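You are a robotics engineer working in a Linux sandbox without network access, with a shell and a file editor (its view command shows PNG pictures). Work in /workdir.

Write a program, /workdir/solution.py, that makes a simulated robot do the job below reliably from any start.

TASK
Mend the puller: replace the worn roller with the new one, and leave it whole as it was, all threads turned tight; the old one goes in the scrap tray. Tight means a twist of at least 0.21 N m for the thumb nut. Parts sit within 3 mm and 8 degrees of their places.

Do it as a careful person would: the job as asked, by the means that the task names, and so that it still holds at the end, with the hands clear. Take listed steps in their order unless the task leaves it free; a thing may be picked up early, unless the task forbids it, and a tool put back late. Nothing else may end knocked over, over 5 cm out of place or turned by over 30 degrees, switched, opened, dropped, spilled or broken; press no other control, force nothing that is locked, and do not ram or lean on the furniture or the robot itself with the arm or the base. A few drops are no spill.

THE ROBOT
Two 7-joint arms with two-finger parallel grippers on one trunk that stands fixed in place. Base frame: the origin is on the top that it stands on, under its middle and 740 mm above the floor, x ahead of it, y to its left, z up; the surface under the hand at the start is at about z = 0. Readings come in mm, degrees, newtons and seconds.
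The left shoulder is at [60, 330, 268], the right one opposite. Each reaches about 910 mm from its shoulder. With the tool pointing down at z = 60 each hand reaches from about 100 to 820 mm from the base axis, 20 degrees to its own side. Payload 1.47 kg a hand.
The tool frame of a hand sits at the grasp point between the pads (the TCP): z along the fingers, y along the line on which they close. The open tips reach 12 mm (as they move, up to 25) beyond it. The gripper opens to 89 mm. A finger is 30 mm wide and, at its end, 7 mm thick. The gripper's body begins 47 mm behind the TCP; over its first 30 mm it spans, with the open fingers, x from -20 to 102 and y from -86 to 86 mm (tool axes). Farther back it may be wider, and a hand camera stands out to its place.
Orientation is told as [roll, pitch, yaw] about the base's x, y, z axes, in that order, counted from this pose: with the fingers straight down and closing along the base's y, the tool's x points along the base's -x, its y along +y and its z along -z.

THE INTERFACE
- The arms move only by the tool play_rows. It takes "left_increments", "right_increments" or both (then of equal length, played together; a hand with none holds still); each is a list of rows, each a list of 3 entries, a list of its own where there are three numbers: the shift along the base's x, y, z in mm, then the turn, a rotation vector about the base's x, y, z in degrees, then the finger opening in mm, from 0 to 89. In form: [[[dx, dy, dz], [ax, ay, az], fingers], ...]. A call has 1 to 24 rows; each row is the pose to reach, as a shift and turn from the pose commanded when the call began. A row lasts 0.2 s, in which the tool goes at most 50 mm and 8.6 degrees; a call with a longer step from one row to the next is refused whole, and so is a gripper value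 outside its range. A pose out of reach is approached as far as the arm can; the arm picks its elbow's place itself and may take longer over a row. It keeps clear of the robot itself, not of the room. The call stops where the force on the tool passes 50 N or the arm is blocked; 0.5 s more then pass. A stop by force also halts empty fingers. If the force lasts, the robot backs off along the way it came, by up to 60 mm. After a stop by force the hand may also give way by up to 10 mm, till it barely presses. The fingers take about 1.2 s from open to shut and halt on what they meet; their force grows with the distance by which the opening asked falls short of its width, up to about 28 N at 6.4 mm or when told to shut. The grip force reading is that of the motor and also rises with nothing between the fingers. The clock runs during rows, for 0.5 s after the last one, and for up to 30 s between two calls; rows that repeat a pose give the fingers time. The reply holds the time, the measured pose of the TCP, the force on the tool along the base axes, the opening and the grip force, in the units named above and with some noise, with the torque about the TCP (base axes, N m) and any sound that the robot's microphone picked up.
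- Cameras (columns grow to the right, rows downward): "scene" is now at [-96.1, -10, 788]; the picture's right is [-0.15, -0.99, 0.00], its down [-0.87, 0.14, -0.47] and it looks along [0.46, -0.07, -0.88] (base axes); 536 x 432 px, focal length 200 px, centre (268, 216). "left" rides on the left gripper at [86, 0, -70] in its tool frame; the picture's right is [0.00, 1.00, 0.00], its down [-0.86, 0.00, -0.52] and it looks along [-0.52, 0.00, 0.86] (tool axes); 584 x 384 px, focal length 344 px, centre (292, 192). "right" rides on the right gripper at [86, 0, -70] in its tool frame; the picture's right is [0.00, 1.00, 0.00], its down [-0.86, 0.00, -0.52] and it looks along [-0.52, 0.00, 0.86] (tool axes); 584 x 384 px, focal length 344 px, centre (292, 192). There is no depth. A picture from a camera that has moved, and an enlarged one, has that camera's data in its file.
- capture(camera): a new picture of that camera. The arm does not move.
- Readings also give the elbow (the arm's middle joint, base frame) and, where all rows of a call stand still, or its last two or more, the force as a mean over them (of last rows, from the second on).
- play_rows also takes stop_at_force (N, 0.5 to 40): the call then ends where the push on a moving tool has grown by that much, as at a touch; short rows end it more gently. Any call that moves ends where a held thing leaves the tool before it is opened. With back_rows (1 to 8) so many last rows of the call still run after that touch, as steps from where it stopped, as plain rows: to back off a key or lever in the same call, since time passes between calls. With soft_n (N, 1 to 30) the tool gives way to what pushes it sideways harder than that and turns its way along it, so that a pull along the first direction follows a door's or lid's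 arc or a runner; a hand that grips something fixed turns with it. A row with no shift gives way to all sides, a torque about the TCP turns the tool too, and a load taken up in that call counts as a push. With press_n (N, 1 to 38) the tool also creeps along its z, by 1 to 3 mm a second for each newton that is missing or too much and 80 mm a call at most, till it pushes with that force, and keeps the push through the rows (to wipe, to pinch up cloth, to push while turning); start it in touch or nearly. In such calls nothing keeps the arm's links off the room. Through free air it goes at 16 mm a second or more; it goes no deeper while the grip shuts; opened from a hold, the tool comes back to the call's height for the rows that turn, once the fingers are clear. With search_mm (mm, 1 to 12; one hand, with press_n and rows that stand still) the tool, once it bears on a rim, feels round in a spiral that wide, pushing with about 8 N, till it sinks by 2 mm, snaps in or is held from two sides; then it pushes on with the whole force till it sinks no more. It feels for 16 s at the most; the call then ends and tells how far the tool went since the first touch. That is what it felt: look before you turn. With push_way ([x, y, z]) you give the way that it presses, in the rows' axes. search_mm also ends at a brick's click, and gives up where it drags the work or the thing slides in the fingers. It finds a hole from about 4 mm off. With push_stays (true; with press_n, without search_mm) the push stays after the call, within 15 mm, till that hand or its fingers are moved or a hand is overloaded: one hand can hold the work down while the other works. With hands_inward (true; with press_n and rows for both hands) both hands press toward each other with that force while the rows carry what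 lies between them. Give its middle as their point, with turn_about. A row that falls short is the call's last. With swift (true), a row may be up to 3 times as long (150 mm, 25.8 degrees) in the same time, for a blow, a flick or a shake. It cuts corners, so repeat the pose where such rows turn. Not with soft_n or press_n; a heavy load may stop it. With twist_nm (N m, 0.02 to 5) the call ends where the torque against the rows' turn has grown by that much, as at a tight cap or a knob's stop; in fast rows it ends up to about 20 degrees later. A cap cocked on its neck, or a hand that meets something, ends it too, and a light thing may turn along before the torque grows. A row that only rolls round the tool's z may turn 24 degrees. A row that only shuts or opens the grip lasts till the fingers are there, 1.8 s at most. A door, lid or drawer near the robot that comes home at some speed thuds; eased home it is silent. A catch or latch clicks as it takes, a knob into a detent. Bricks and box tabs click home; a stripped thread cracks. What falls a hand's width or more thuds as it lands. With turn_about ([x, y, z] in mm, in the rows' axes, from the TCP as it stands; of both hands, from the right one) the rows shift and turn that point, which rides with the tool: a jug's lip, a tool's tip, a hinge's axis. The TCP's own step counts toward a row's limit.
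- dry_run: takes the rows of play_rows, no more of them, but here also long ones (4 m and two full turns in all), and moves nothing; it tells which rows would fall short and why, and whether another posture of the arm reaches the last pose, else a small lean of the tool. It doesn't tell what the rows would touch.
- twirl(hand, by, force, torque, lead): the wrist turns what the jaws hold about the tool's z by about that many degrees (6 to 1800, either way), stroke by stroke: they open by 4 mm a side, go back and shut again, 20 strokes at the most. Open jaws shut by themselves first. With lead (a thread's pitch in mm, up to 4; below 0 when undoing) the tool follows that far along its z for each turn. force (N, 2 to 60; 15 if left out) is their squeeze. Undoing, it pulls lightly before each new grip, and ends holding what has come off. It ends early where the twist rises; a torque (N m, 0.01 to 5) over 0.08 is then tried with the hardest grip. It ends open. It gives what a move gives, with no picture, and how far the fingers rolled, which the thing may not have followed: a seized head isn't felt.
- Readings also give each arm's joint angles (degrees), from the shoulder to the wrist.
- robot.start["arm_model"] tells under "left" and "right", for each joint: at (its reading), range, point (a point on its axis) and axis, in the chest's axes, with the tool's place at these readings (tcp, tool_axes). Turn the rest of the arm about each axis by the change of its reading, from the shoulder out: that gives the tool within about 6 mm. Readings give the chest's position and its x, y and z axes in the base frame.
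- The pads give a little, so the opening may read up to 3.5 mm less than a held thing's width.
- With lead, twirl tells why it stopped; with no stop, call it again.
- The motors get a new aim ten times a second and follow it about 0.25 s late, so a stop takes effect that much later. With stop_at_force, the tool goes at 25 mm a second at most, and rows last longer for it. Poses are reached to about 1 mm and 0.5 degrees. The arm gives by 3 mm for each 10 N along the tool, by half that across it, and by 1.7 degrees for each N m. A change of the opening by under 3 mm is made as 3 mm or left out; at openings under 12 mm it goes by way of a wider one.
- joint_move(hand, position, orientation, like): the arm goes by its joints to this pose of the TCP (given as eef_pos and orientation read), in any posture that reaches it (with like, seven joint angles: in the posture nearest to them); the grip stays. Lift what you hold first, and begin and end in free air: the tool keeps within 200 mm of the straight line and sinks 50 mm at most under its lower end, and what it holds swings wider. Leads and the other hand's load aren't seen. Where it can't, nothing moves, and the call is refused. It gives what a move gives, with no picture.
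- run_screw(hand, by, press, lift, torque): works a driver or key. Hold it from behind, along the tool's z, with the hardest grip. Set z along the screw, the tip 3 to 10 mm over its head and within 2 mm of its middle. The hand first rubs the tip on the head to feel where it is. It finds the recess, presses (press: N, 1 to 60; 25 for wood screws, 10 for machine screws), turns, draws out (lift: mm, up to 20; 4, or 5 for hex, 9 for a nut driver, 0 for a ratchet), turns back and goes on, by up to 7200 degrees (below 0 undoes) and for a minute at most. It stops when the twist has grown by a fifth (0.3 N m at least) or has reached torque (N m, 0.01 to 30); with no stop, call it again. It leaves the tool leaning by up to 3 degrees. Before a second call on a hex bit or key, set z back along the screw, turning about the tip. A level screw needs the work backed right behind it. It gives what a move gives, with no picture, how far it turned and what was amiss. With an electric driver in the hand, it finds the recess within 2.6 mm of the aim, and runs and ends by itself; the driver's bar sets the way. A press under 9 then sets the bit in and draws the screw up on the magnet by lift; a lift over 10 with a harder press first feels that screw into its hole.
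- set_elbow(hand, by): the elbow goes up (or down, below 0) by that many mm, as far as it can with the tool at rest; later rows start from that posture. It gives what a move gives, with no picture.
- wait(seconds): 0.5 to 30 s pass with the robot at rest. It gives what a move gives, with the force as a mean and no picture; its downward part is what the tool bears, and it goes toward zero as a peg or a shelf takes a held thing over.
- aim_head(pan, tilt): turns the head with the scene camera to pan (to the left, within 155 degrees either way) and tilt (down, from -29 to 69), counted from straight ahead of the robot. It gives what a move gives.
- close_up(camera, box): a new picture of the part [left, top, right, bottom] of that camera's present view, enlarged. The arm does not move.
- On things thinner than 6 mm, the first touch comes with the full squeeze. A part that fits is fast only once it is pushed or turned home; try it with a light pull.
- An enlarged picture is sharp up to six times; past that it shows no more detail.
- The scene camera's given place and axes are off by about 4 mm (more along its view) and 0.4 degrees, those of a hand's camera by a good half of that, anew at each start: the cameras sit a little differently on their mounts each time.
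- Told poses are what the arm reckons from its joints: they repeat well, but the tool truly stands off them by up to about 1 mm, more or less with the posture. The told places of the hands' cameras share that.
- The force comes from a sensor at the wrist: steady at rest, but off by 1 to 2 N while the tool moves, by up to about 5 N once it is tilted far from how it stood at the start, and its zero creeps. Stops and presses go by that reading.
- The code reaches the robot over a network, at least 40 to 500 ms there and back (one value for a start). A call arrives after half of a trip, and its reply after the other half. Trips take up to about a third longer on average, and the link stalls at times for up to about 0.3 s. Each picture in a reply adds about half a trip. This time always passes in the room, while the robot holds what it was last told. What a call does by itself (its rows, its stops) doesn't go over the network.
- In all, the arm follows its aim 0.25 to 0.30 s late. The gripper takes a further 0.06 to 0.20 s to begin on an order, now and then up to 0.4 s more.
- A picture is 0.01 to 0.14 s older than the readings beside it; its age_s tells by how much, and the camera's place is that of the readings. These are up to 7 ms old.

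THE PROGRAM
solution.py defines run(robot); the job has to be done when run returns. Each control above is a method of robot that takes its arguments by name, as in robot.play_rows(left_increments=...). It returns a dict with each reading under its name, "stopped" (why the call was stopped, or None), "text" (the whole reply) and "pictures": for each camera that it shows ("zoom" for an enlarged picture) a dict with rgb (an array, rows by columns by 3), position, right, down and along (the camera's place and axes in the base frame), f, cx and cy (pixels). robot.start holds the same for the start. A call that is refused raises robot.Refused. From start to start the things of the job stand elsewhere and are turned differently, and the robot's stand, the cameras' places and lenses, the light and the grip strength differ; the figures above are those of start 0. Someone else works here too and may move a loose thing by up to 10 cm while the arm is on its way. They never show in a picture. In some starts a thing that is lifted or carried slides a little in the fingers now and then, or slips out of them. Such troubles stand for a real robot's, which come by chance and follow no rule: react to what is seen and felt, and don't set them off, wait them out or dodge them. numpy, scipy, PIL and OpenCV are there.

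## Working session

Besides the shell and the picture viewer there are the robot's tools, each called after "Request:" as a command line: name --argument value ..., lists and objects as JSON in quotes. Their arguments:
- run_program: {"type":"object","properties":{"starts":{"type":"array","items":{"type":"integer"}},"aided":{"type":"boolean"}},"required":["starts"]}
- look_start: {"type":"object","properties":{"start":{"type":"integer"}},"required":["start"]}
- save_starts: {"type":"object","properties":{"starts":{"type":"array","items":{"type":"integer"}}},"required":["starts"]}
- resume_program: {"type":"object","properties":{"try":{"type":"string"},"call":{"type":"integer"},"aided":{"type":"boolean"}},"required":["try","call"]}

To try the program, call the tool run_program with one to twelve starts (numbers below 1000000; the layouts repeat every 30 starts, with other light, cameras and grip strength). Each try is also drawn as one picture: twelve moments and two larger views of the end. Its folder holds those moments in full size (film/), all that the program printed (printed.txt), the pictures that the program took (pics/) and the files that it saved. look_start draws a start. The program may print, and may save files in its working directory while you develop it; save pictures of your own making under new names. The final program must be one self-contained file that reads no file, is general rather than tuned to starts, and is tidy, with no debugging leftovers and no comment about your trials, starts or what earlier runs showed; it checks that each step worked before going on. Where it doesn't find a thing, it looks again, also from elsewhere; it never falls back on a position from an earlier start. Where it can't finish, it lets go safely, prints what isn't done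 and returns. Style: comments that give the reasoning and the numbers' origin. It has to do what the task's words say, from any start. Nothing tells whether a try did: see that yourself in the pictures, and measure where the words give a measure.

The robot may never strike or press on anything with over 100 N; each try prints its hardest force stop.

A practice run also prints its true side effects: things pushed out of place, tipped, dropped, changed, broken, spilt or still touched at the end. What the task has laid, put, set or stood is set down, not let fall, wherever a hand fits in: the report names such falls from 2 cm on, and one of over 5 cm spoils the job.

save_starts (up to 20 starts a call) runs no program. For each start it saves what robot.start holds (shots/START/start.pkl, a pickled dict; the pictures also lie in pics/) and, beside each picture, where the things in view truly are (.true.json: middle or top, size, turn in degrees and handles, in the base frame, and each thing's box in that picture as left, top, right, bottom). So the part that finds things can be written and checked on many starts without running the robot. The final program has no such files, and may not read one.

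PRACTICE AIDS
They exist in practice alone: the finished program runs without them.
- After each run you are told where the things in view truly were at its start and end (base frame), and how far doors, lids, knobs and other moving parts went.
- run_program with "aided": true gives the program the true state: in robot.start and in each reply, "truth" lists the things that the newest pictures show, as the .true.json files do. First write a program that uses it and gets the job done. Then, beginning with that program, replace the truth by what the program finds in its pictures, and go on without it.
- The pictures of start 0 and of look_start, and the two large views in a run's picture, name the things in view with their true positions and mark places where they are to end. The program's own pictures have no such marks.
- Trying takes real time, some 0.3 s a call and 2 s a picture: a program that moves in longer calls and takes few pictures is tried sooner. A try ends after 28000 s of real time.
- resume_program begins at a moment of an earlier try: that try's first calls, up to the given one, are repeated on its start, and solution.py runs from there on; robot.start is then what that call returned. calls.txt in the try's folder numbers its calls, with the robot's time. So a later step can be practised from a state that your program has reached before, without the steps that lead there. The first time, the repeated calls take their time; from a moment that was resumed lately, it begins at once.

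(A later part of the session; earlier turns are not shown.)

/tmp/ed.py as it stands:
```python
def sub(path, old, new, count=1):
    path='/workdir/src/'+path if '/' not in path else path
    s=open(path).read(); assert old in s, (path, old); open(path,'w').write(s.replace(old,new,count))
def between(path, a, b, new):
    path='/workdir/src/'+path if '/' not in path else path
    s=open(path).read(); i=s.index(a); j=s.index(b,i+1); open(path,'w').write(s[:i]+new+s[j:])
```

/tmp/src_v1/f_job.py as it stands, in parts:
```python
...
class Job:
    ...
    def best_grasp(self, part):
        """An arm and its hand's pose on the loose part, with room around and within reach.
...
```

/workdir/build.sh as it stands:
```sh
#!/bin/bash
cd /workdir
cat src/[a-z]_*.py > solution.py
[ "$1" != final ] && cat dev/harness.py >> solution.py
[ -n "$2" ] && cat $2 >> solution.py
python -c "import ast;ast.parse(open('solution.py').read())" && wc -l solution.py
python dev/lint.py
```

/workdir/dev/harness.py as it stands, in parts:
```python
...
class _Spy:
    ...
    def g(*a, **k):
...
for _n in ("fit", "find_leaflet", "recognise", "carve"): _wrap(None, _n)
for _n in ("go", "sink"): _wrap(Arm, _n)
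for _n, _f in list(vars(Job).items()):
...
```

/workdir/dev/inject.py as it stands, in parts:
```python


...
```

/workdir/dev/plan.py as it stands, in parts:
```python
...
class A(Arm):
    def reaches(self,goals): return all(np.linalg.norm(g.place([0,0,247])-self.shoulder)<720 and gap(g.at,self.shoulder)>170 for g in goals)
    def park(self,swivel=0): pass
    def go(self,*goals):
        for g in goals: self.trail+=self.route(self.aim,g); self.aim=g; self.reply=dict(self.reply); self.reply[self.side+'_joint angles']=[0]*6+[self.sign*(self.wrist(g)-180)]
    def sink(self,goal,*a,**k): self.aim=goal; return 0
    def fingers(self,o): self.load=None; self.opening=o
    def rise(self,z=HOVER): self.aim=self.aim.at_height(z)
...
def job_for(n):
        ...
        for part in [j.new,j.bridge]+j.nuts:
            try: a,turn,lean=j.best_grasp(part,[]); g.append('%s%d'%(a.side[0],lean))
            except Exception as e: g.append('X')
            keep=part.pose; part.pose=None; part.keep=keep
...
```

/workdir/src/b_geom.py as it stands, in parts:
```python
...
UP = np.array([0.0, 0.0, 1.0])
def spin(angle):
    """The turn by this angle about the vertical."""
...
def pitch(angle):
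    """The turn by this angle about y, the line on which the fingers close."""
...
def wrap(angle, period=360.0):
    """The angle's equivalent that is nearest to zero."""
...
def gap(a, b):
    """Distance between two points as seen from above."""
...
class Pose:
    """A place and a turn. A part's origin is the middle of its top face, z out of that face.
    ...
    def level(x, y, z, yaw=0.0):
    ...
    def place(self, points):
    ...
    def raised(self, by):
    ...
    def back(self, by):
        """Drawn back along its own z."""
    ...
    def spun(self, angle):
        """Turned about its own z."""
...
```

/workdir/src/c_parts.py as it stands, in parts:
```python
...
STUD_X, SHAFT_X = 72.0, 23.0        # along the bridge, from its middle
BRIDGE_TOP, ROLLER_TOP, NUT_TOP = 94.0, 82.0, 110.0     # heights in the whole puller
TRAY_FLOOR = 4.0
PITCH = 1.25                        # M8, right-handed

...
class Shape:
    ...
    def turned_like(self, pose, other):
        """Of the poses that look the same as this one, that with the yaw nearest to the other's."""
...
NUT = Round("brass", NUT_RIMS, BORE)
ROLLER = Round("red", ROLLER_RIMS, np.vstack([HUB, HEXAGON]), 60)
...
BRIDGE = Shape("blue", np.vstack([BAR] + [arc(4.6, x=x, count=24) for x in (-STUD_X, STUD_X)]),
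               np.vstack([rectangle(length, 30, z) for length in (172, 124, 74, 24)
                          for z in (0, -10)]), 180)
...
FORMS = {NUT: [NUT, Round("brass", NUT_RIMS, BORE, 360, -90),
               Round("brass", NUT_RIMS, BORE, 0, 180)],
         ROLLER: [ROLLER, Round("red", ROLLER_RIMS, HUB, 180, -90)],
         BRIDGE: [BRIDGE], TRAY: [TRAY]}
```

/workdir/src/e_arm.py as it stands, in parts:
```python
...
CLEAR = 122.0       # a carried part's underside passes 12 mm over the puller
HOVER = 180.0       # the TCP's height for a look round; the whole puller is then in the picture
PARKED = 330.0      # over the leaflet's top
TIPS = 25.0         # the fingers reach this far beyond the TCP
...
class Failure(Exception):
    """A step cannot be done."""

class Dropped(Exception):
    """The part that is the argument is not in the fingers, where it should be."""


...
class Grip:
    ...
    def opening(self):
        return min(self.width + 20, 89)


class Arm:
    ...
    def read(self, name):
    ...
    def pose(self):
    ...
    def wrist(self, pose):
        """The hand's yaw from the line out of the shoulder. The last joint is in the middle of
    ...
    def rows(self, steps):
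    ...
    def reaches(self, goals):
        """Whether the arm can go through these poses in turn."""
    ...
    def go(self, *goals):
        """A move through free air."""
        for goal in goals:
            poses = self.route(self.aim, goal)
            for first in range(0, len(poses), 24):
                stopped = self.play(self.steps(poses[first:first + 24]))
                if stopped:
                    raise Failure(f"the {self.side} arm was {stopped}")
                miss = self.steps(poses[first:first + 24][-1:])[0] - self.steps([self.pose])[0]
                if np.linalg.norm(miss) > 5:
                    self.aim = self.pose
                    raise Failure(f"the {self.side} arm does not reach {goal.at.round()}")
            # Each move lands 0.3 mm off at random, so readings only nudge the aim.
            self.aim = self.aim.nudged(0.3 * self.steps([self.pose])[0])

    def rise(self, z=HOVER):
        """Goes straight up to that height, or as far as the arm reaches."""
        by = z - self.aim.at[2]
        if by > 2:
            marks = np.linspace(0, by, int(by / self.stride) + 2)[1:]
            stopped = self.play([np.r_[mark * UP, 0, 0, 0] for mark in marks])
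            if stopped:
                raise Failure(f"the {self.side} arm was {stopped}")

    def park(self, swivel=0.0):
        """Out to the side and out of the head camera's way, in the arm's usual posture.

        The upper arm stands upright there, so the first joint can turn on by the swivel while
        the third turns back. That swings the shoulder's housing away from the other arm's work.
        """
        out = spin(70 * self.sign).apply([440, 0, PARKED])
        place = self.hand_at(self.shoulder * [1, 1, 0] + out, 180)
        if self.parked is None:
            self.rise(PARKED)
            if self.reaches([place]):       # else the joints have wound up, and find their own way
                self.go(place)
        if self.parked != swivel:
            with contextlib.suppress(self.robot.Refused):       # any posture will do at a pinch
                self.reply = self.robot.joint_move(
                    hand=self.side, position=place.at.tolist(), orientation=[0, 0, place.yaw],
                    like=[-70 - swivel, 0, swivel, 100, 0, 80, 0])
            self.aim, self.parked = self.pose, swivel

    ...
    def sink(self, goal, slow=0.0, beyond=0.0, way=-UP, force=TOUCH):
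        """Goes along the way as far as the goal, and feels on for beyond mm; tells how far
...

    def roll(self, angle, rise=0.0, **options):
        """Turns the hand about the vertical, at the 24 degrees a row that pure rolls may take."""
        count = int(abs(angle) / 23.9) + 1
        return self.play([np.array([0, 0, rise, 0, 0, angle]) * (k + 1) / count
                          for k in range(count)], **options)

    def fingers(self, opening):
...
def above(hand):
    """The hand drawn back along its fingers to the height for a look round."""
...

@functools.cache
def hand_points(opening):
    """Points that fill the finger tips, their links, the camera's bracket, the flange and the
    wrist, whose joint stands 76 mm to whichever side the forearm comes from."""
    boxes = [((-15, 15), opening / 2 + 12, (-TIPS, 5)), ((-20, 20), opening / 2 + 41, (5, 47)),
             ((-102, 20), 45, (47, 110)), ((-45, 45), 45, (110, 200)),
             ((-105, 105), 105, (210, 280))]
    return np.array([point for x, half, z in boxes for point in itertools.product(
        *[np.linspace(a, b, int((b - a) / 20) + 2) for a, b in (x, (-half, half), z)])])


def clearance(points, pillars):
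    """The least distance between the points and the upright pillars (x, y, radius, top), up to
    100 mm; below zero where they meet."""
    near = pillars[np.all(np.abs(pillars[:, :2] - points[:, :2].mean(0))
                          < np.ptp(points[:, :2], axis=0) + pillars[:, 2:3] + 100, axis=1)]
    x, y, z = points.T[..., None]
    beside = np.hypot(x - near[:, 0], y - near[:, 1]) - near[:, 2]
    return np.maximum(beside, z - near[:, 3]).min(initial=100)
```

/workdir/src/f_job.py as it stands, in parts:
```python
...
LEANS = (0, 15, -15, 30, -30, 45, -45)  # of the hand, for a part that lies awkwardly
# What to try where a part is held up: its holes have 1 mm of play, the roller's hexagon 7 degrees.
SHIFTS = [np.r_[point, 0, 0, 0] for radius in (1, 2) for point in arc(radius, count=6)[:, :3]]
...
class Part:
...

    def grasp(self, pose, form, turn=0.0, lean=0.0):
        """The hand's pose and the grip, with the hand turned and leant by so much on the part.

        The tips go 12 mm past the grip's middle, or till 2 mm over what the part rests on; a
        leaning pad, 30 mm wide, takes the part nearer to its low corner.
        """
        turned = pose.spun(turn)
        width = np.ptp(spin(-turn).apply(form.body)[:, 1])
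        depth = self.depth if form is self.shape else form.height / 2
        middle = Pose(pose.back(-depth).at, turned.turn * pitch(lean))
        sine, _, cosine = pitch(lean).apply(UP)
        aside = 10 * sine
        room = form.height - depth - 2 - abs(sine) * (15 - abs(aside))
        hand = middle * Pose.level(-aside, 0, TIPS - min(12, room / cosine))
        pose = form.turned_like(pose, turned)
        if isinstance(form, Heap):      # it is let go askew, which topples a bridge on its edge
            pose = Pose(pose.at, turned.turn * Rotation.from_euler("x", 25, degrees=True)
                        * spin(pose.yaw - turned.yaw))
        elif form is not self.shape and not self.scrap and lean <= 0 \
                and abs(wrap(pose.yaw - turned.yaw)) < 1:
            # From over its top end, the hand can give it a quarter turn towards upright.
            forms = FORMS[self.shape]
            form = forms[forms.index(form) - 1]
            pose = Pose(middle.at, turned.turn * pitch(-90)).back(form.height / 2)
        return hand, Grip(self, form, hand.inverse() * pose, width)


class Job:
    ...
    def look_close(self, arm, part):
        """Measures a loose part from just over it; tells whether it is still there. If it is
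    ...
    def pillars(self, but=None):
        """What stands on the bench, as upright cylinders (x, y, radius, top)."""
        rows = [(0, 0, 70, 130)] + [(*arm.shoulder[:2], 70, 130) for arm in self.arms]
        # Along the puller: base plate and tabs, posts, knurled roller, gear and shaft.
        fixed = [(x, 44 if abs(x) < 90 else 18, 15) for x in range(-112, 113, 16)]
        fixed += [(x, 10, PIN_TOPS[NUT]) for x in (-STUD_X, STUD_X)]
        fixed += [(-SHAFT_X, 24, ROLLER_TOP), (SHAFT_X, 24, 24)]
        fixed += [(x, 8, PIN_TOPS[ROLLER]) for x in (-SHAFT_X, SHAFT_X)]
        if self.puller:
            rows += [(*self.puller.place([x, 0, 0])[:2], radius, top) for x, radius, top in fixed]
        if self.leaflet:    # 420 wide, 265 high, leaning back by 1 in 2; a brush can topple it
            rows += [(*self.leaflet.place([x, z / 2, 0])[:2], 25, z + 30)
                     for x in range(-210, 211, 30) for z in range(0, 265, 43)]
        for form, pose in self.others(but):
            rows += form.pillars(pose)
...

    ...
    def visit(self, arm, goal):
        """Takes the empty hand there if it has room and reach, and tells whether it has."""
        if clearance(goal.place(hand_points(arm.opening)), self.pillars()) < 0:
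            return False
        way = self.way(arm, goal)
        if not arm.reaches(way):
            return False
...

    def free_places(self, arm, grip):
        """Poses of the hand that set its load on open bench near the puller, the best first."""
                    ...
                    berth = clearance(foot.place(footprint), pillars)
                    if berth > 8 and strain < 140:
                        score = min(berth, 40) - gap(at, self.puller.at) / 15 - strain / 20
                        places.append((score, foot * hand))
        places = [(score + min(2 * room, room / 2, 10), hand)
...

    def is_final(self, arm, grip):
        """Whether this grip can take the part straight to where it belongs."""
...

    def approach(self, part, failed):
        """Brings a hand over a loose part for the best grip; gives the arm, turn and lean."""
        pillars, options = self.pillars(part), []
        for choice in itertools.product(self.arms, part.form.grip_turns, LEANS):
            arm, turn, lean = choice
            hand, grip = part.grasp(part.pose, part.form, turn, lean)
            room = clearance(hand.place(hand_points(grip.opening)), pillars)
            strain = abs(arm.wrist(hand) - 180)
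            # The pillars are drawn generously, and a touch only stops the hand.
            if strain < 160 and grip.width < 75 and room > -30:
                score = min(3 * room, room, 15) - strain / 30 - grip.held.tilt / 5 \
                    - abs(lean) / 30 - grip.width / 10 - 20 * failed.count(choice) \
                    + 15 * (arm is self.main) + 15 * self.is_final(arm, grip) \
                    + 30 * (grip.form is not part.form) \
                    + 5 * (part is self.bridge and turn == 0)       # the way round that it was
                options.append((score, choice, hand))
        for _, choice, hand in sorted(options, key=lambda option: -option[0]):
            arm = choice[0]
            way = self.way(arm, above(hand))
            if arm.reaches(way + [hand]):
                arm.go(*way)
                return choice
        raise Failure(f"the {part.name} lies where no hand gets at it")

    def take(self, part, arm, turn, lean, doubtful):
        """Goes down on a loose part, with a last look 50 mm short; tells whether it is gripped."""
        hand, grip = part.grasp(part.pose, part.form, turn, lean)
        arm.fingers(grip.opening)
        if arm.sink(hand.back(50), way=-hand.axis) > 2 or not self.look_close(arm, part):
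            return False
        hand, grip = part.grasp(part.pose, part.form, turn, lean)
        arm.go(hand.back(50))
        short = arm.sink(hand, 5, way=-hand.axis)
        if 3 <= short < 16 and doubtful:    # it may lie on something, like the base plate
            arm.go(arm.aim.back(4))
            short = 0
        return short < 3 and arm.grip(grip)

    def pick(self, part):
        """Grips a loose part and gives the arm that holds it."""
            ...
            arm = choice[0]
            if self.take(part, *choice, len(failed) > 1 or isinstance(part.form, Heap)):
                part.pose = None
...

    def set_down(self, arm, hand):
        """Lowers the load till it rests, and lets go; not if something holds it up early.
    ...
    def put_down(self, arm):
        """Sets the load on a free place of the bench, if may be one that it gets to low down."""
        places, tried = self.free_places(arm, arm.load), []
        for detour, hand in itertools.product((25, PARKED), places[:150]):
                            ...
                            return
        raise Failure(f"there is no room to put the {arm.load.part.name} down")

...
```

View /tmp/m.png

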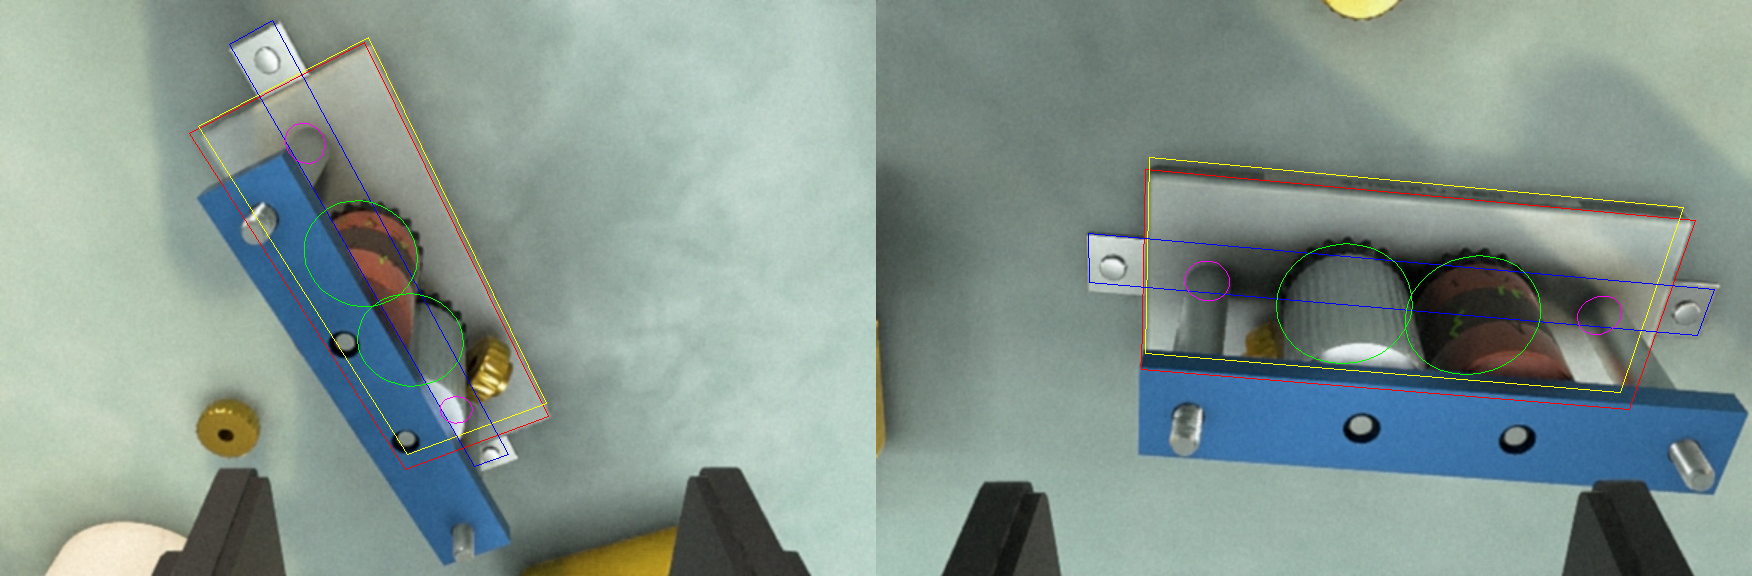

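```bash
cd /workdir && cp -r src old/src_027 && python - <<'E'
exec(open('/tmp/ed.py').read())
sub('c_parts.py','TRAY_FLOOR = 4.0\n','TRAY_FLOOR, PLATE_TOP = 4.0, 11.0\n')
between('e_arm.py','@functools.cache\ndef hand_points','def clearance','''@functools.cache
def hand_points(opening):
    """Points that fill the fingers, which thicken towards their links, the camera, the gripper's
    body and the wrist, whose joint stands 76 mm to whichever side the forearm comes from."""
    boxes = [((-15, 15), opening / 2 + 8 + 0.4 * (z + TIPS), (z, z)) for z in range(-25, 56, 10)]
    boxes += [((-20, 20), opening / 2 + 41, (55, 80)), ((-102, -20), 30, (50, 110)),
              ((-45, 45), 52, (80, 200)), ((-105, 105), 105, (210, 280))]
    return np.array([point for x, half, z in boxes for point in itertools.product(*[
        np.linspace(a, b, 1 + int(np.ceil((b - a) / max(12, z[0] / 6))))
        for a, b in (x, (-half, half), z)])])


''')
sub('e_arm.py','''        return min(self.width + 20, 89)''','''        """With 6 mm to spare a side; a heap is less well known."""
        return min(self.width + (20 if isinstance(self.form, Heap) else 12), 89)''')
sub('f_job.py','''    def grasp(self, pose, form, turn=0.0, lean=0.0):
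        """The hand's pose and the grip, with the hand turned and leant by so much on the part.
''','''    def grasp(self, pose, form, turn=0.0, lean=0.0, slide=0.0):
        """The hand's pose and the grip, with the hand turned, leant and slid along its x by so
        much on the part.
''')
sub('f_job.py','''        middle = Pose(pose.back(-depth).at, turned.turn * pitch(lean))
''','''        middle = Pose(pose.back(-depth).at, turned.turn * pitch(lean))
''')
sub('f_job.py','''        hand = middle * Pose.level(-aside, 0, TIPS - min(12, room / cosine))
''','''        hand = middle * Pose.level(-aside, 0, TIPS - min(12, room / cosine))
        hand.at += turned.turn.apply([slide, 0, 0])
''')
sub('f_job.py','''        fixed = [(x, 44 if abs(x) < 90 else 18, 15) for x in range(-112, 113, 16)]
''','''        fixed = [(x, 43 if abs(x) < 90 else 16, PLATE_TOP) for x in range(-112, 113, 16)]
''')
sub('f_job.py','''        fixed += [(-SHAFT_X, 24, ROLLER_TOP), (SHAFT_X, 24, 24)]''','''        fixed += [(-SHAFT_X, 24, ROLLER_TOP), (SHAFT_X, 25, 22)]''')
E
cat > /tmp/opt.py <<'E'
exec(open('/workdir/dev/plan.py').read().split("if __name__")[0])
def table(j,part,slides,n=8):
    pil=j.pillars(part); rows=[]; t0=time.time()
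    for arm,turn,lean,slide in itertools.product(j.arms,part.form.grip_turns,LEANS,slides):
        hand,grip=part.grasp(part.pose,part.form,turn,lean,slide)
        strain=abs(arm.wrist(hand)-180)
        if strain<160 and grip.width<75: rows.append((round(clearance(hand.place(hand_points(grip.opening)),pil)),arm.side,turn,lean,slide,int(strain),int(hand.yaw)))
    print(len(rows),'%.1fs'%(time.time()-t0),sorted(rows,reverse=True)[:n])
print(len(hand_points(50)))
j=job_for(4); n=j.nuts[0]; n.form=FORMS[NUT][1]; n.pose=Pose.level(254,63,41.4,-57); table(j,n,(0,10,-10))
n.form=NUT; n.pose=Pose.level(254,58,27,0); table(j,n,(0,10,-10))
j=job_for(13); b=j.bridge; b.form=BRIDGE
for k in j.nuts: k.form=NUT; k.pose=Pose.level(500,300,16)
j.worn.pose=Pose.level(360,-300,64); j.worn.form=ROLLER; j.new.pose=None
for x in (255,265,274):
    b.pose=Pose.level(x,-30,10,95 if x<260 else 90); table(j,b,(0,45,-45,70,-70),14)
E
python /tmp/opt.py
```

```text
1743
147 1.1s [(-14, 'right', 180, 0, 0, 120, 123), (-14, 'right', 180, 0, -10, 119, 123), (-14, 'right', 180, -45, 0, 120, 123), (-14, 'right', 0, 45, 0, 59, -57), (-14, 'right', 0, 0, 10, 60, -57), (-14, 'right', 0, 0, 0, 59, -57), (-14, 'left', 180, 0, 0, 3, 123), (-14, 'left', 180, 0, -10, 2, 123)]
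462 3.6s [(-5, 'right', 180, 0, -10, 62, 180), (-5, 'left', 180, 0, -10, 53, 180), (-8, 'right', 180, -15, -10, 61, 180), (-8, 'right', 180, -30, -10, 61, 180), (-8, 'right', 0, 30, 10, 118, 0), (-8, 'left', 180, -15, -10, 52, 180), (-8, 'left', 180, -30, -10, 52, 180), (-8, 'left', 0, 30, 10, 127, 0)]
137 0.5s [(7, 'right', 180, -30, -70, 31, -85), (7, 'right', 0, 30, 70, 148, 95), (7, 'left', 180, -30, -70, 151, -85), (7, 'left', 0, 30, 70, 28, 95), (6, 'right', 180, -15, -70, 31, -85), (6, 'right', 0, 15, 70, 148, 95), (6, 'left', 180, -15, -70, 151, -85), (6, 'left', 0, 15, 70, 28, 95), (5, 'right', 180, -30, -45, 33, -85), (5, 'right', 180, -45, -45, 32, -85), (5, 'right', 0, 45, 45, 147, 95), (5, 'right', 0, 30, 45, 146, 95), (5, 'left', 180, -30, -45, 153, -85), (5, 'left', 180, -45, -45, 152, -85)]
140 0.4s [(-6, 'right', 180, -15, -70, 28, -90), (-6, 'right', 180, -30, -70, 28, -90), (-6, 'right', 180, -45, -70, 28, -90), (-6, 'right', 0, 45, 70, 151, 89), (-6, 'right', 0, 30, 70, 151, 90), (-6, 'right', 0, 15, 70, 151, 89), (-6, 'left', 180, -15, -70, 144, -90), (-6, 'left', 180, -30, -70, 143, -90), (-6, 'left', 180, -45, -70, 143, -90), (-6, 'left', 0, 45, 70, 36, 89), (-6, 'left', 0, 30, 70, 36, 90), (-6, 'left', 0, 15, 70, 35, 89), (-7, 'right', 180, 45, 70, 43, -90), (-7, 'right', 180, 45, 45, 40, -90)]
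140 0.4s [(-9, 'right', 180, 45, 70, 44, -90), (-9, 'right', 180, 45, 45, 41, -90), (-9, 'right', 180, 30, 70, 44, -90), (-9, 'right', 180, 30, 45, 41, -90), (-9, 'right', 180, 15, 70, 43, -90), (-9, 'right', 180, 15, -70, 30, -90), (-9, 'right', 180, 0, 70, 42, -90), (-9, 'right', 180, 0, -45, 31, -90), (-9, 'right', 180, 0, -70, 30, -90), (-9, 'right', 180, -15, -45, 31, -90), (-9, 'right', 180, -15, -70, 29, -90), (-9, 'right', 180, -30, -45, 31, -90), (-9, 'right', 180, -30, -70, 29, -90), (-9, 'right', 180, -45, -45, 30, -90)]
```

```bash
cd /workdir && python dev/ev.py 025_start11 560 2000 | sed -e 's/ | [0-9]* no-take//g' | fold -w 240 | head -12; awk '$1>600' runs/025_start11/log.txt | grep " dry " | sed -e 's/^ *\([0-9]*\) *[0-9.]* *dry \([a-z]*\) .*(row \([0-9]*\): /\2 /' -e 's/^ *[0-9]* *[0-9.]* *dry //' | sed -e 's/short by.*//' | sort | uniq -c | sort -rn | head
```

```text
561 no-take | 561 pick | 565 {nut 231 132 129 y87 t0} | 566 lower | 609 {nut 230 132 102 y76 t0} | 609 tighten | 618 {nut 230 132 102 y75 t0} | 638 G (left 60 45) | 707 !! approach Failure (the thumb nut lies where no hand gets at it) | 771
 !! approach Failure (the thumb nut lies where no hand gets at it) | 835 !! approach Failure (the thumb nut lies where no hand gets at it)
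     58 right the arm would meet the robot's body; 
     29 left the arm would meet the other arm; 
     26 left the arm would meet the robot's body; 
      6 left the arm is stretched; 
      2 left every row is in reach
      1 right every row is in reach
```

```bash
cd /workdir && diff -rq src old/src_027; awk '$1>=619 && $1<=720' runs/025_start11/log.txt | grep -v " fit \|land" | sed -e 's/, / /g' -e 's/  */ /g' -e 's/hand would fall short//' -e 's/the arm would//' -e 's/another posture of the arm reaches the last pose/OTHER/' -e 's/: row [0-9 ]*(/ (/' | cut -c1-190 | awk 'NR<=12 || (NR>=20 && NR<=62)'; ls runs/025_start11/pics | tail -8
```

```text
Files src/c_parts.py and old/src_027/c_parts.py differ
Files src/e_arm.py and old/src_027/e_arm.py differ
Files src/f_job.py and old/src_027/f_job.py differ
 619 1121.1 dry right right  (row 14:  meet the robot's body; short by 26.0 mm and 4.0 degrees; no clear posture reaches the last pose from here)
 620 1121.1 dry right right  (row 18:  meet the robot's body; short by 27.0 mm and 0.0 degrees; no clear posture reaches the last pose from here)
 621 1121.1 dry right right  (row 14:  meet the robot's body; short by 24.0 mm and 2.0 degrees; no clear posture reaches the last pose from here)
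 622 1121.1 dry right right  (row 18:  meet the robot's body; short by 10.0 mm and 0.0 degrees; no clear posture reaches the last pose from here)
 623 1121.1 dry right right  (row 16:  meet the robot's body; short by 31.0 mm and 0.0 degrees; no clear posture reaches the last pose from here)
 624 1121.1 dry right right  (row 16:  meet the robot's body; short by 26.0 mm and 0.0 degrees; no clear posture reaches the last pose from here)
 625 1121.1 dry right right  (row 15:  meet the robot's body; short by 19.0 mm and 0.0 degrees; no clear posture reaches the last pose from here)
 626 1124.7 play r 5 [0.0 0.0 149.9] [0.0 0.0 0.0] 50.4 -> [230.7 131.9 329.8] [-0.1 0.0 -90.1] F [0.5 0.2 -0.5] M 0.0 w 49.9 j137 [-37 100 -29] 
 627 1124.7 dry right every row is in reach
 628 1130.3 play r 24 [122.6 -525.2 -0.0] [-0.0 -0.0 -93.5] 50.4 -> [353.2 -393.3 330.0] [0.0 0.0 176.3] F [0.6 0.4 0.1] M -0.02 w 49.9 j137 [-35 16 -19] 
 629 1134.4 play r 17 [-142.9 -350.8 0.0] [-0.0 0.0 -66.2] 50.4 -> [210.4 -744.0 329.0] [-0.3 -0.3 110.1] F [0.3 0.2 0.3] M -0.01 w 49.9 j137 [-64 -6 0] 
 630 1137.5 join r {'hand': 'right' 'position': [210.38886306329425 -743.4647531457997 329.99999999999994] 'orientation': [0 0 109.99999999999999] 'like': [-170 0 100 100 0 80 0]} -> [210.5 
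 638 1152.1 play l 18 [-145.5 -415.2 -64.3] [-20.7 -3.4 -81.4] 89 -> [208.3 -145.8 179.9] [0.0 44.9 58.1] F [-0.7 0.4 -0.2] M 0.13 w 88.9 j137 [41 21 -112] 
 638 1152.1 << approach ( thumb nut ()) = (left 60 45)
 639 1152.1 capture {'camera': 'left'} 
 639 1152.1 << recognise (view (NUT EDGE UPSIDE) <122.35 -282.37 16.00 y-2.1 t0.0> 130 fn) = (NUT <124.32 -284.96 16.00 y-2.9 t0.0>)
 639 1152.1 << look ( left thumb nut) = True
 639 1152.1 >> approach ( thumb nut ())
 640 1155.7 play l 5 [0.0 0.0 150.0] [0.0 0.0 0.0] 89 -> [208.5 -144.5 330.0] [-0.1 44.8 58.2] F [-0.7 0.2 -0.5] M 0.1 w 88.9 j137 [38 18 -91] 
 641 1155.7 dry left every row is in reach
 642 1161.3 play l 24 [148.0 521.5 -0.0] [27.7 11.7 107.6] 89 -> [356.8 377.0 329.5] [-0.1 19.1 167.8] F [-0.7 0.1 -0.1] M 0.02 w 88.9 j137 [-22 5 -34] 
 643 1165.5 play l 18 [-145.9 367.3 0.0] [-10.1 18.4 81.5] 89 -> [209.6 744.1 330.1] [0.1 -0.4 -110.0] F [-0.5 0.5 0.1] M 0.01 w 88.9 j137 [-58 -11 1] 
 644 1168.7 join l {'hand': 'left' 'position': [210.38886306329425 743.4647531457997 329.99999999999994] 'orientation': [0 0 -109.99999999999999] 'like': [-170 0 100 100 0 80 0]} -> [210.4 7
 645 1171.8 join r {'hand': 'right' 'position': [210.38886306329425 -743.4647531457997 329.99999999999994] 'orientation': [0 0 109.99999999999999] 'like': [-70 0 0 100 0 80 0]} -> [210.4 -74
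 646 1171.8 dry right right  (row 11:  meet the robot's body; short by 27.0 mm and 6.0 degrees; no clear posture reaches the last pose from here)
 647 1171.8 dry right right  (row 15:  meet the robot's body; short by 19.0 mm and 0.0 degrees; no clear posture reaches the last pose from here)
 648 1171.8 dry right right  (row 16:  meet the robot's body; short by 43.0 mm and 0.0 degrees; no clear posture reaches the last pose from here)
 649 1171.8 dry right right  (row 11:  meet the robot's body; short by 22.0 mm and 6.0 degrees; no clear posture reaches the last pose from here)
 650 1171.8 dry right right  (row 17:  meet the robot's body; short by 36.0 mm and 0.0 degrees; no clear posture reaches the last pose from here)
 651 1175.8 join r {'hand': 'right' 'position': [210.38886306329425 -743.4647531457997 329.99999999999994] 'orientation': [0 0 109.99999999999999] 'like': [-170 0 100 100 0 80 0]} -> [210.3 
 652 1179.2 join l {'hand': 'left' 'position': [210.38886306329425 743.4647531457997 329.99999999999994] 'orientation': [0 0 -109.99999999999999] 'like': [-70 0 0 100 0 80 0]} -> [209.7 743.
 653 1179.2 dry left left  (row 20:  meet the other arm; short by 77.0 mm and 0.0 degrees; no clear posture reaches the last pose from here)
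 654 1179.2 dry left left  (row 19:  meet the robot's body; short by 7.0 mm and 0.0 degrees; no clear posture reaches the last pose from here; it does with the tool turned by [-9.0 -5.0 11.0
 655 1182.8 join l {'hand': 'left' 'position': [210.38886306329425 743.4647531457997 329.99999999999994] 'orientation': [0 0 -109.99999999999999] 'like': [-170 0 100 100 0 80 0]} -> [210.2 7
 656 1185.9 join r {'hand': 'right' 'position': [210.38886306329425 -743.4647531457997 329.99999999999994] 'orientation': [0 0 109.99999999999999] 'like': [-70 0 0 100 0 80 0]} -> [210.1 -74
 657 1185.9 dry right right  (row 20:  meet the robot's body; short by 27.0 mm and 0.0 degrees; no clear posture reaches the last pose from here)
 658 1185.9 dry right right  (row 18:  meet the robot's body; short by 57.0 mm and 0.0 degrees; no clear posture reaches the last pose from here)
 659 1189.3 join r {'hand': 'right' 'position': [210.38886306329425 -743.4647531457997 329.99999999999994] 'orientation': [0 0 109.99999999999999] 'like': [-170 0 100 100 0 80 0]} -> [209.6 
 660 1192.4 join l {'hand': 'left' 'position': [210.38886306329425 743.4647531457997 329.99999999999994] 'orientation': [0 0 -109.99999999999999] 'like': [-70 0 0 100 0 80 0]} -> [210.6 743.
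 661 1192.4 dry left left  (row 19:  meet the robot's body; short by 22.0 mm and 0.0 degrees; no clear posture reaches the last pose from here; it does with the tool turned by [-23.0 -12.0 1
 662 1192.4 dry left left  (row 19:  meet the other arm; short by 54.0 mm and 1.0 degrees; no clear posture reaches the last pose from here)
 663 1192.4 dry left left  (row 17:  meet the robot's body; short by 7.0 mm and 0.0 degrees; no clear posture reaches the last pose from here; it does with the tool turned by [-5.0 12.0 -7.0
 664 1196.2 join l {'hand': 'left' 'position': [210.38886306329425 743.4647531457997 329.99999999999994] 'orientation': [0 0 -109.99999999999999] 'like': [-170 0 100 100 0 80 0]} -> [210.3 7
 665 1199.4 join r {'hand': 'right' 'position': [210.38886306329425 -743.4647531457997 329.99999999999994] 'orientation': [0 0 109.99999999999999] 'like': [-70 0 0 100 0 80 0]} -> [210.6 -74
 666 1199.4 dry right right  (row 11:  meet the robot's body; short by 11.0 mm and 2.0 degrees; no clear posture reaches the last pose from here)
 667 1202.7 join r {'hand': 'right' 'position': [210.38886306329425 -743.4647531457997 329.99999999999994] 'orientation': [0 0 109.99999999999999] 'like': [-170 0 100 100 0 80 0]} -> [210.8 
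 668 1205.7 join l {'hand': 'left' 'position': [210.38886306329425 743.4647531457997 329.99999999999994] 'orientation': [0 0 -109.99999999999999] 'like': [-70 0 0 100 0 80 0]} -> [210.1 743.
 669 1205.7 dry left left  (row 19:  meet the other arm; short by 87.0 mm and 0.0 degrees; no clear posture reaches the last pose from here)
 670 1209.0 join l {'hand': 'left' 'position': [210.38886306329425 743.4647531457997 329.99999999999994] 'orientation': [0 0 -109.99999999999999] 'like': [-170 0 100 100 0 80 0]} -> [210.0 7
 671 1212.0 join r {'hand': 'right' 'position': [210.38886306329425 -743.4647531457997 329.99999999999994] 'orientation': [0 0 109.99999999999999] 'like': [-70 0 0 100 0 80 0]} -> [210.7 -74
 672 1212.0 dry right right  (row 17:  meet the robot's body; short by 28.0 mm and 0.0 degrees; no clear posture reaches the last pose from here)
 673 1215.3 join r {'hand': 'right' 'position': [210.38886306329425 -743.4647531457997 329.99999999999994] 'orientation': [0 0 109.99999999999999] 'like': [-170 0 100 100 0 80 0]} -> [210.4 
 674 1218.5 join l {'hand': 'left' 'position': [210.38886306329425 743.4647531457997 329.99999999999994] 'orientation': [0 0 -109.99999999999999] 'like': [-70 0 0 100 0 80 0]} -> [209.8 743.
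 675 1218.5 dry left left  (row 17:  meet the robot's body; short by 7.0 mm and 0.0 degrees; no clear posture reaches the last pose from here; it does with the tool turned by [6.0 9.0 -11.0]
 676 1218.5 dry left left  (row 18:  meet the robot's body; short by 20.0 mm and 0.0 degrees; no clear posture reaches the last pose from here; it does with the tool turned by [14.0 22.0 -15
616_zoom.json
616_zoom.png
661_right.json
661_right.png
670_right.json
670_right.png
692_left.json
692_left.png
```

```bash
cd /workdir && python - <<'E'
exec(open('/tmp/ed.py').read())
between('f_job.py','LEANS = ','# What to try where','''# Lean and slide of the hand, for a part that lies awkwardly; the camera bars leans beyond -45.
STANCES = [(lean, 0) for lean in (0, 15, -15, 30, -30, 45, -45, 60)] + [(0, 1), (0, -1)]
''')
between('f_job.py','    def grasp(self','        if isinstance(form, Heap):      # it is let go','''    def grasp(self, pose, form, turn=0.0, lean=0.0, slide=0):
        """The hand's pose and the grip, with the hand turned and leant by so much on the part,
        and slid to one side or the other as far as its pads still hold.

        The tips go 12 mm past the grip's middle, or till 2 mm over what the part rests on; a
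        leaning pad, 30 mm wide, takes the part nearer to its low corner.
        """
        turned = pose.spun(turn)
        length, width, _ = np.ptp(spin(-turn).apply(form.body), axis=0)
        depth = self.depth if form is self.shape else form.height / 2
        middle = Pose(pose.back(-depth).at, turned.turn * pitch(lean))
        sine, _, cosine = pitch(lean).apply(UP)
        aside = 10 * sine + slide * max(12, length / 2 - 16)
        room = form.height - depth - 2 - abs(sine) * (15 - abs(aside))
        hand = middle * Pose.level(-aside, 0, TIPS - min(12, room / cosine))
        pose = form.turned_like(pose, turned)
''')
sub('f_job.py','''        return arm is self.main and grip.held.tilt < 1 \\
''','''        return arm is self.main and grip.held.tilt < 1 and abs(grip.held.at[0]) < 1 \\
''')
between('f_job.py','    def approach(self','    def pick(self','''    def approach(self, part, failed):
        """Brings a hand over a loose part for the best grip; gives the arm and its stance."""
        pillars, options = self.pillars(part), []
        for arm, turn, (lean, slide) in itertools.product(self.arms, part.form.grip_turns, STANCES):
            choice = arm, turn, lean, slide
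            hand, grip = part.grasp(part.pose, part.form, turn, lean, slide)
            strain = abs(arm.wrist(hand) - 180)
            if strain < 160 and grip.width < 75:
                room = clearance(hand.place(hand_points(grip.opening)), pillars)
                score = min(5 * room, room, 15) - strain / 30 - grip.held.tilt / 5 \\
                    - abs(lean) / 30 - 5 * abs(slide) - grip.width / 10 \\
                    - 30 * failed.count(choice) + 15 * (arm is self.main) \\
                    + 15 * self.is_final(arm, grip) + 30 * (grip.form is not part.form) \\
                    + 5 * (part is self.bridge and turn == 0)       # the way round that it was
                if room > -20:      # places are inexact, and a touch only stops the hand
                    options.append((score, choice, hand))
        for _, choice, hand in sorted(options, key=lambda option: -option[0]):
            if choice[0].follow(self.way(choice[0], above(hand)), hand):
                return choice
        raise Failure(f"the {part.name} lies where no hand gets at it")

    def take(self, part, arm, *stance, doubtful):
        """Goes down on a loose part, with a last look 50 mm short; tells whether it is gripped."""
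        hand, grip = part.grasp(part.pose, part.form, *stance)
        arm.fingers(grip.opening)
        if arm.creep(hand.back(50)) > 2 or not self.look_close(arm, part):
            return False
        hand, grip = part.grasp(part.pose, part.form, *stance)
        arm.go(hand.back(50))
        short = arm.creep(hand)
        if 3 <= short < 16 and doubtful:    # it may lie on something, like the base plate
            arm.go(arm.aim.back(4))
            short = 0
        return short < 3 and arm.grip(grip)

''')
sub('f_job.py','''self.take(part, *choice, len(failed) > 1 or isinstance(part.form, Heap))''','''self.take(part, *choice, doubtful=len(failed) > 1 or isinstance(part.form, Heap))''')
between('f_job.py','''        way = self.way(arm, goal)
        if not arm.reaches(way):''','    def free_places','''        return arm.follow(self.way(arm, goal))

''')
sub('f_job.py','''        if clearance(goal.place(hand_points(arm.opening)), self.pillars()) < 0:
            return False
        return arm.follow(self.way(arm, goal))
''','''        return clearance(goal.place(hand_points(arm.opening)), self.pillars()) > 0 \\
            and arm.follow(self.way(arm, goal))
''')
between('f_job.py','''        places, tried = self.free_places(arm, arm.load), []''','''        raise Failure(f"there is no room to put''','''        places = self.free_places(arm, arm.load)[:150]
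        for _ in range(2):
            tried = []
            for detour, hand in itertools.product((25, PARKED), places):
                if all(gap(hand.at, other.at) > 30 or abs(wrap(hand.yaw - other.yaw)) > 30
                       for other in tried):
                    way = self.way(arm, hand.raised(CLEAR))
                    if way[0].at[2] < max(hand.at[2] + CLEAR, arm.aim.at[2]) + detour:
                        tried.append(hand)
                        if arm.follow(way, hand) and self.set_down(arm, hand):
                            return
            arm.park()      # its usual posture may do better
''')
sub('f_job.py','''                    if berth > 8 and strain < 140:
                        score = min(berth, 40) - gap(at, self.puller.at) / 15 - strain / 20
''','''                    # A wrist that is drawn in to the shoulder makes the elbow sink.
                    cramp = max(250 - gap((foot * hand).back(250).at, arm.shoulder), 0)
                    if berth > 8 and strain < 140:
                        score = min(berth, 40) - gap(at, self.puller.at) / 15 - strain / 20 \\
                            - cramp / 10
''')
sub('e_arm.py','''class Dropped(Exception):''','''class OutOfReach(Failure):
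    """The arm has fallen short of a pose."""


class Dropped(Exception):''')
sub('e_arm.py','''raise Failure(f"the {self.side} arm does not reach''','''raise OutOfReach(f"the {self.side} arm does not reach''')
sub('e_arm.py','''    def rise(self, z=HOVER):''','''    def follow(self, way, *then):
        """Goes this way if it is in reach, with the poses to come then; tells whether it has."""
        if not self.reaches(way + list(then)):
            return False
        try:
            self.go(*way)
        except OutOfReach:      # at the edge of the reach a dry run can be wrong
            return False
        if self.aim.tilt > 20 and self.read("elbow")[2] < 400:  # the forearm would sweep the bench
            self.reply = self.robot.set_elbow(hand=self.side, by=200)
        return True

    def rise(self, z=HOVER):''')
sub('e_arm.py','''            if self.reaches([place]):       # else the joints have wound up, and find their own way
                self.go(place)
''','''            self.follow([place])    # where the joints have wound up, they find their own way
''')
sub('e_arm.py','''    def roll(self, angle''','''    def creep(self, goal):
        """Sinks along the fingers at 11 mm a second; tells how far short the hand was held up.
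        Unlike the pads, the links are hard, and strike with nearly 4 N for each mm a second."""
        for back in np.arange(0, max((self.aim.at - goal.at) @ goal.axis - 1, 1), 40)[::-1]:
            short = self.sink(goal.back(back), 40, way=-goal.axis)
            if short > 2:
                break
        return short + back

    def roll(self, angle''')
E
sed -i 's/for _n in ("go", "sink"): _wrap(Arm, _n)/for _n in ("go", "sink", "creep"): _wrap(Arm, _n)/' dev/harness.py
python - <<'E'
s=open('/workdir/dev/plan.py').read()
s=s.replace("a,turn,lean=j.best_grasp(part,[]); g.append('%s%d'%(a.side[0],lean))","t=list(arm.trail); a,turn,lean,slide=j.approach(part,[]); arm.trail=t; g.append('%s%d%s'%(a.side[0],lean,'s' if slide else ''))")
s=s.replace("    def park(self,swivel=0): pass","    def park(self,swivel=0): pass\n    def follow(self,way,*then):\n        ok=self.reaches(way+list(then))\n        if ok: self.go(*way)\n        return ok")
s=s.replace("except Exception as e: g.append('X')","except Failure as e: g.append('X')")
open('/workdir/dev/plan.py','w').write(s)
E
./build.sh dev && timeout 570 python dev/plan.py $(seq 0 14) > /tmp/p1.txt & 
cd /workdir; sleep 1; sed 's#/tmp/m.png#/tmp/m2.png#' dev/plan.py > /tmp/plan2.py; timeout 570 python /tmp/plan2.py $(seq 15 29) > /tmp/p2.txt; wait; cat /tmp/p1.txt /tmp/p2.txt
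```

```text
1643 solution.py
['0 | 61 18 | 65 20 | 40 21', 'r0 r0 r0 r0'] 15.4s
['1 | 61 22 | 56 21 | 41 20', 'r0 r0 r0 r0'] 18.9s
['2 | 82 21 | 85 17 | 46 17', 'r0 r0 r0 r0'] 13.7s
['3 | 55 17 | 40 12 | 37 15', 'r0 r0 r0 r0'] 18.1s
['4 | 61 12 | 49 19 | 48 20', 'r0 r0 r0 r0'] 18.6s
['5 | 51 15 | 51 14 | 39 32', 'r0 r0 r0 r0'] 14.4s
['6 | 61 24 | 53 24 | 42 19', 'r0 r0 r0 r0'] 15.8s
['7 | 49 12 | 41 3 | 32 21', 'r0 r0 r0 r0'] 15.6s
['8 | 63 17 | 56 22 | 42 29', 'r0 r0 r0 r0'] 18.9s
['9 | 55 18 | 59 16 | 44 27', 'r0 r0 r0 r0'] 14.5s
['10 | 51 16 | 56 38 | 54 30', 'r0 r0 r0 r0'] 15.7s
['11 | 59 21 | 61 12 | 51 20', 'r0 r0 r0 r0'] 15.2s
['12 | 51 21 | 62 20 | 40 18', 'r0 r0 r0 r0'] 13.6s
['13 | 61 21 | 56 21 | 40 18', 'r0 r0 r0 r0'] 15.5s
['14 | 51 19 | 59 21 | 44 26', 'r0 r0 r0 r0'] 16.2s
['15 | 57 40 | 49 11 | 40 17', 'r0 r0 r0 r0'] 14.2s
['16 | 57 20 | 48 22 | 41 25', 'r0 r0 r0 r0'] 14.8s
['17 | 71 20 | 51 19 | 42 29', 'r0 r0 r0 r0'] 18.2s
['18 | 61 24 | 61 5 | 44 16', 'r0 r0 r0 r0'] 15.4s
['19 | 51 15 | 48 32 | 43 17', 'r0 r0 r0 r0'] 18.1s
['20 | 61 19 | 56 21 | 41 21', 'r0 r0 r0 r0'] 14.9s
['21 | 53 16 | 85 22 | 42 17', 'r0 r0 r0 r0'] 17.1s
['22 | 55 18 | 52 11 | 39 15', 'r0 r0 r0 r0'] 13.5s
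['23 | 61 19 | 56 21 | 46 19', 'r0 r0 r0 r0'] 17.6s
['24 | 51 18 | 49 8 | 45 21', 'r0 r0 r0 r0'] 14.3s
['25 | 65 26 | 85 22 | 43 18', 'r0 r0 r0 r0'] 14.7s
['26 | 61 18 | 56 21 | 44 19', 'r0 r0 r0 r0'] 13.7s
['27 | 53 17 | 49 18 | 45 29', 'r0 r0 r0 r0'] 14.1s
['28 | 55 18 | 55 16 | 44 27', 'r0 r0 r0 r0'] 14.9s
['29 | 61 5 | 94 87 | 40 24', 'r0 r0 r0 r0'] 15.6s
```

```bash
cd /workdir && ./build.sh dev dev/inject.py
```

```text
1660 solution.py
```

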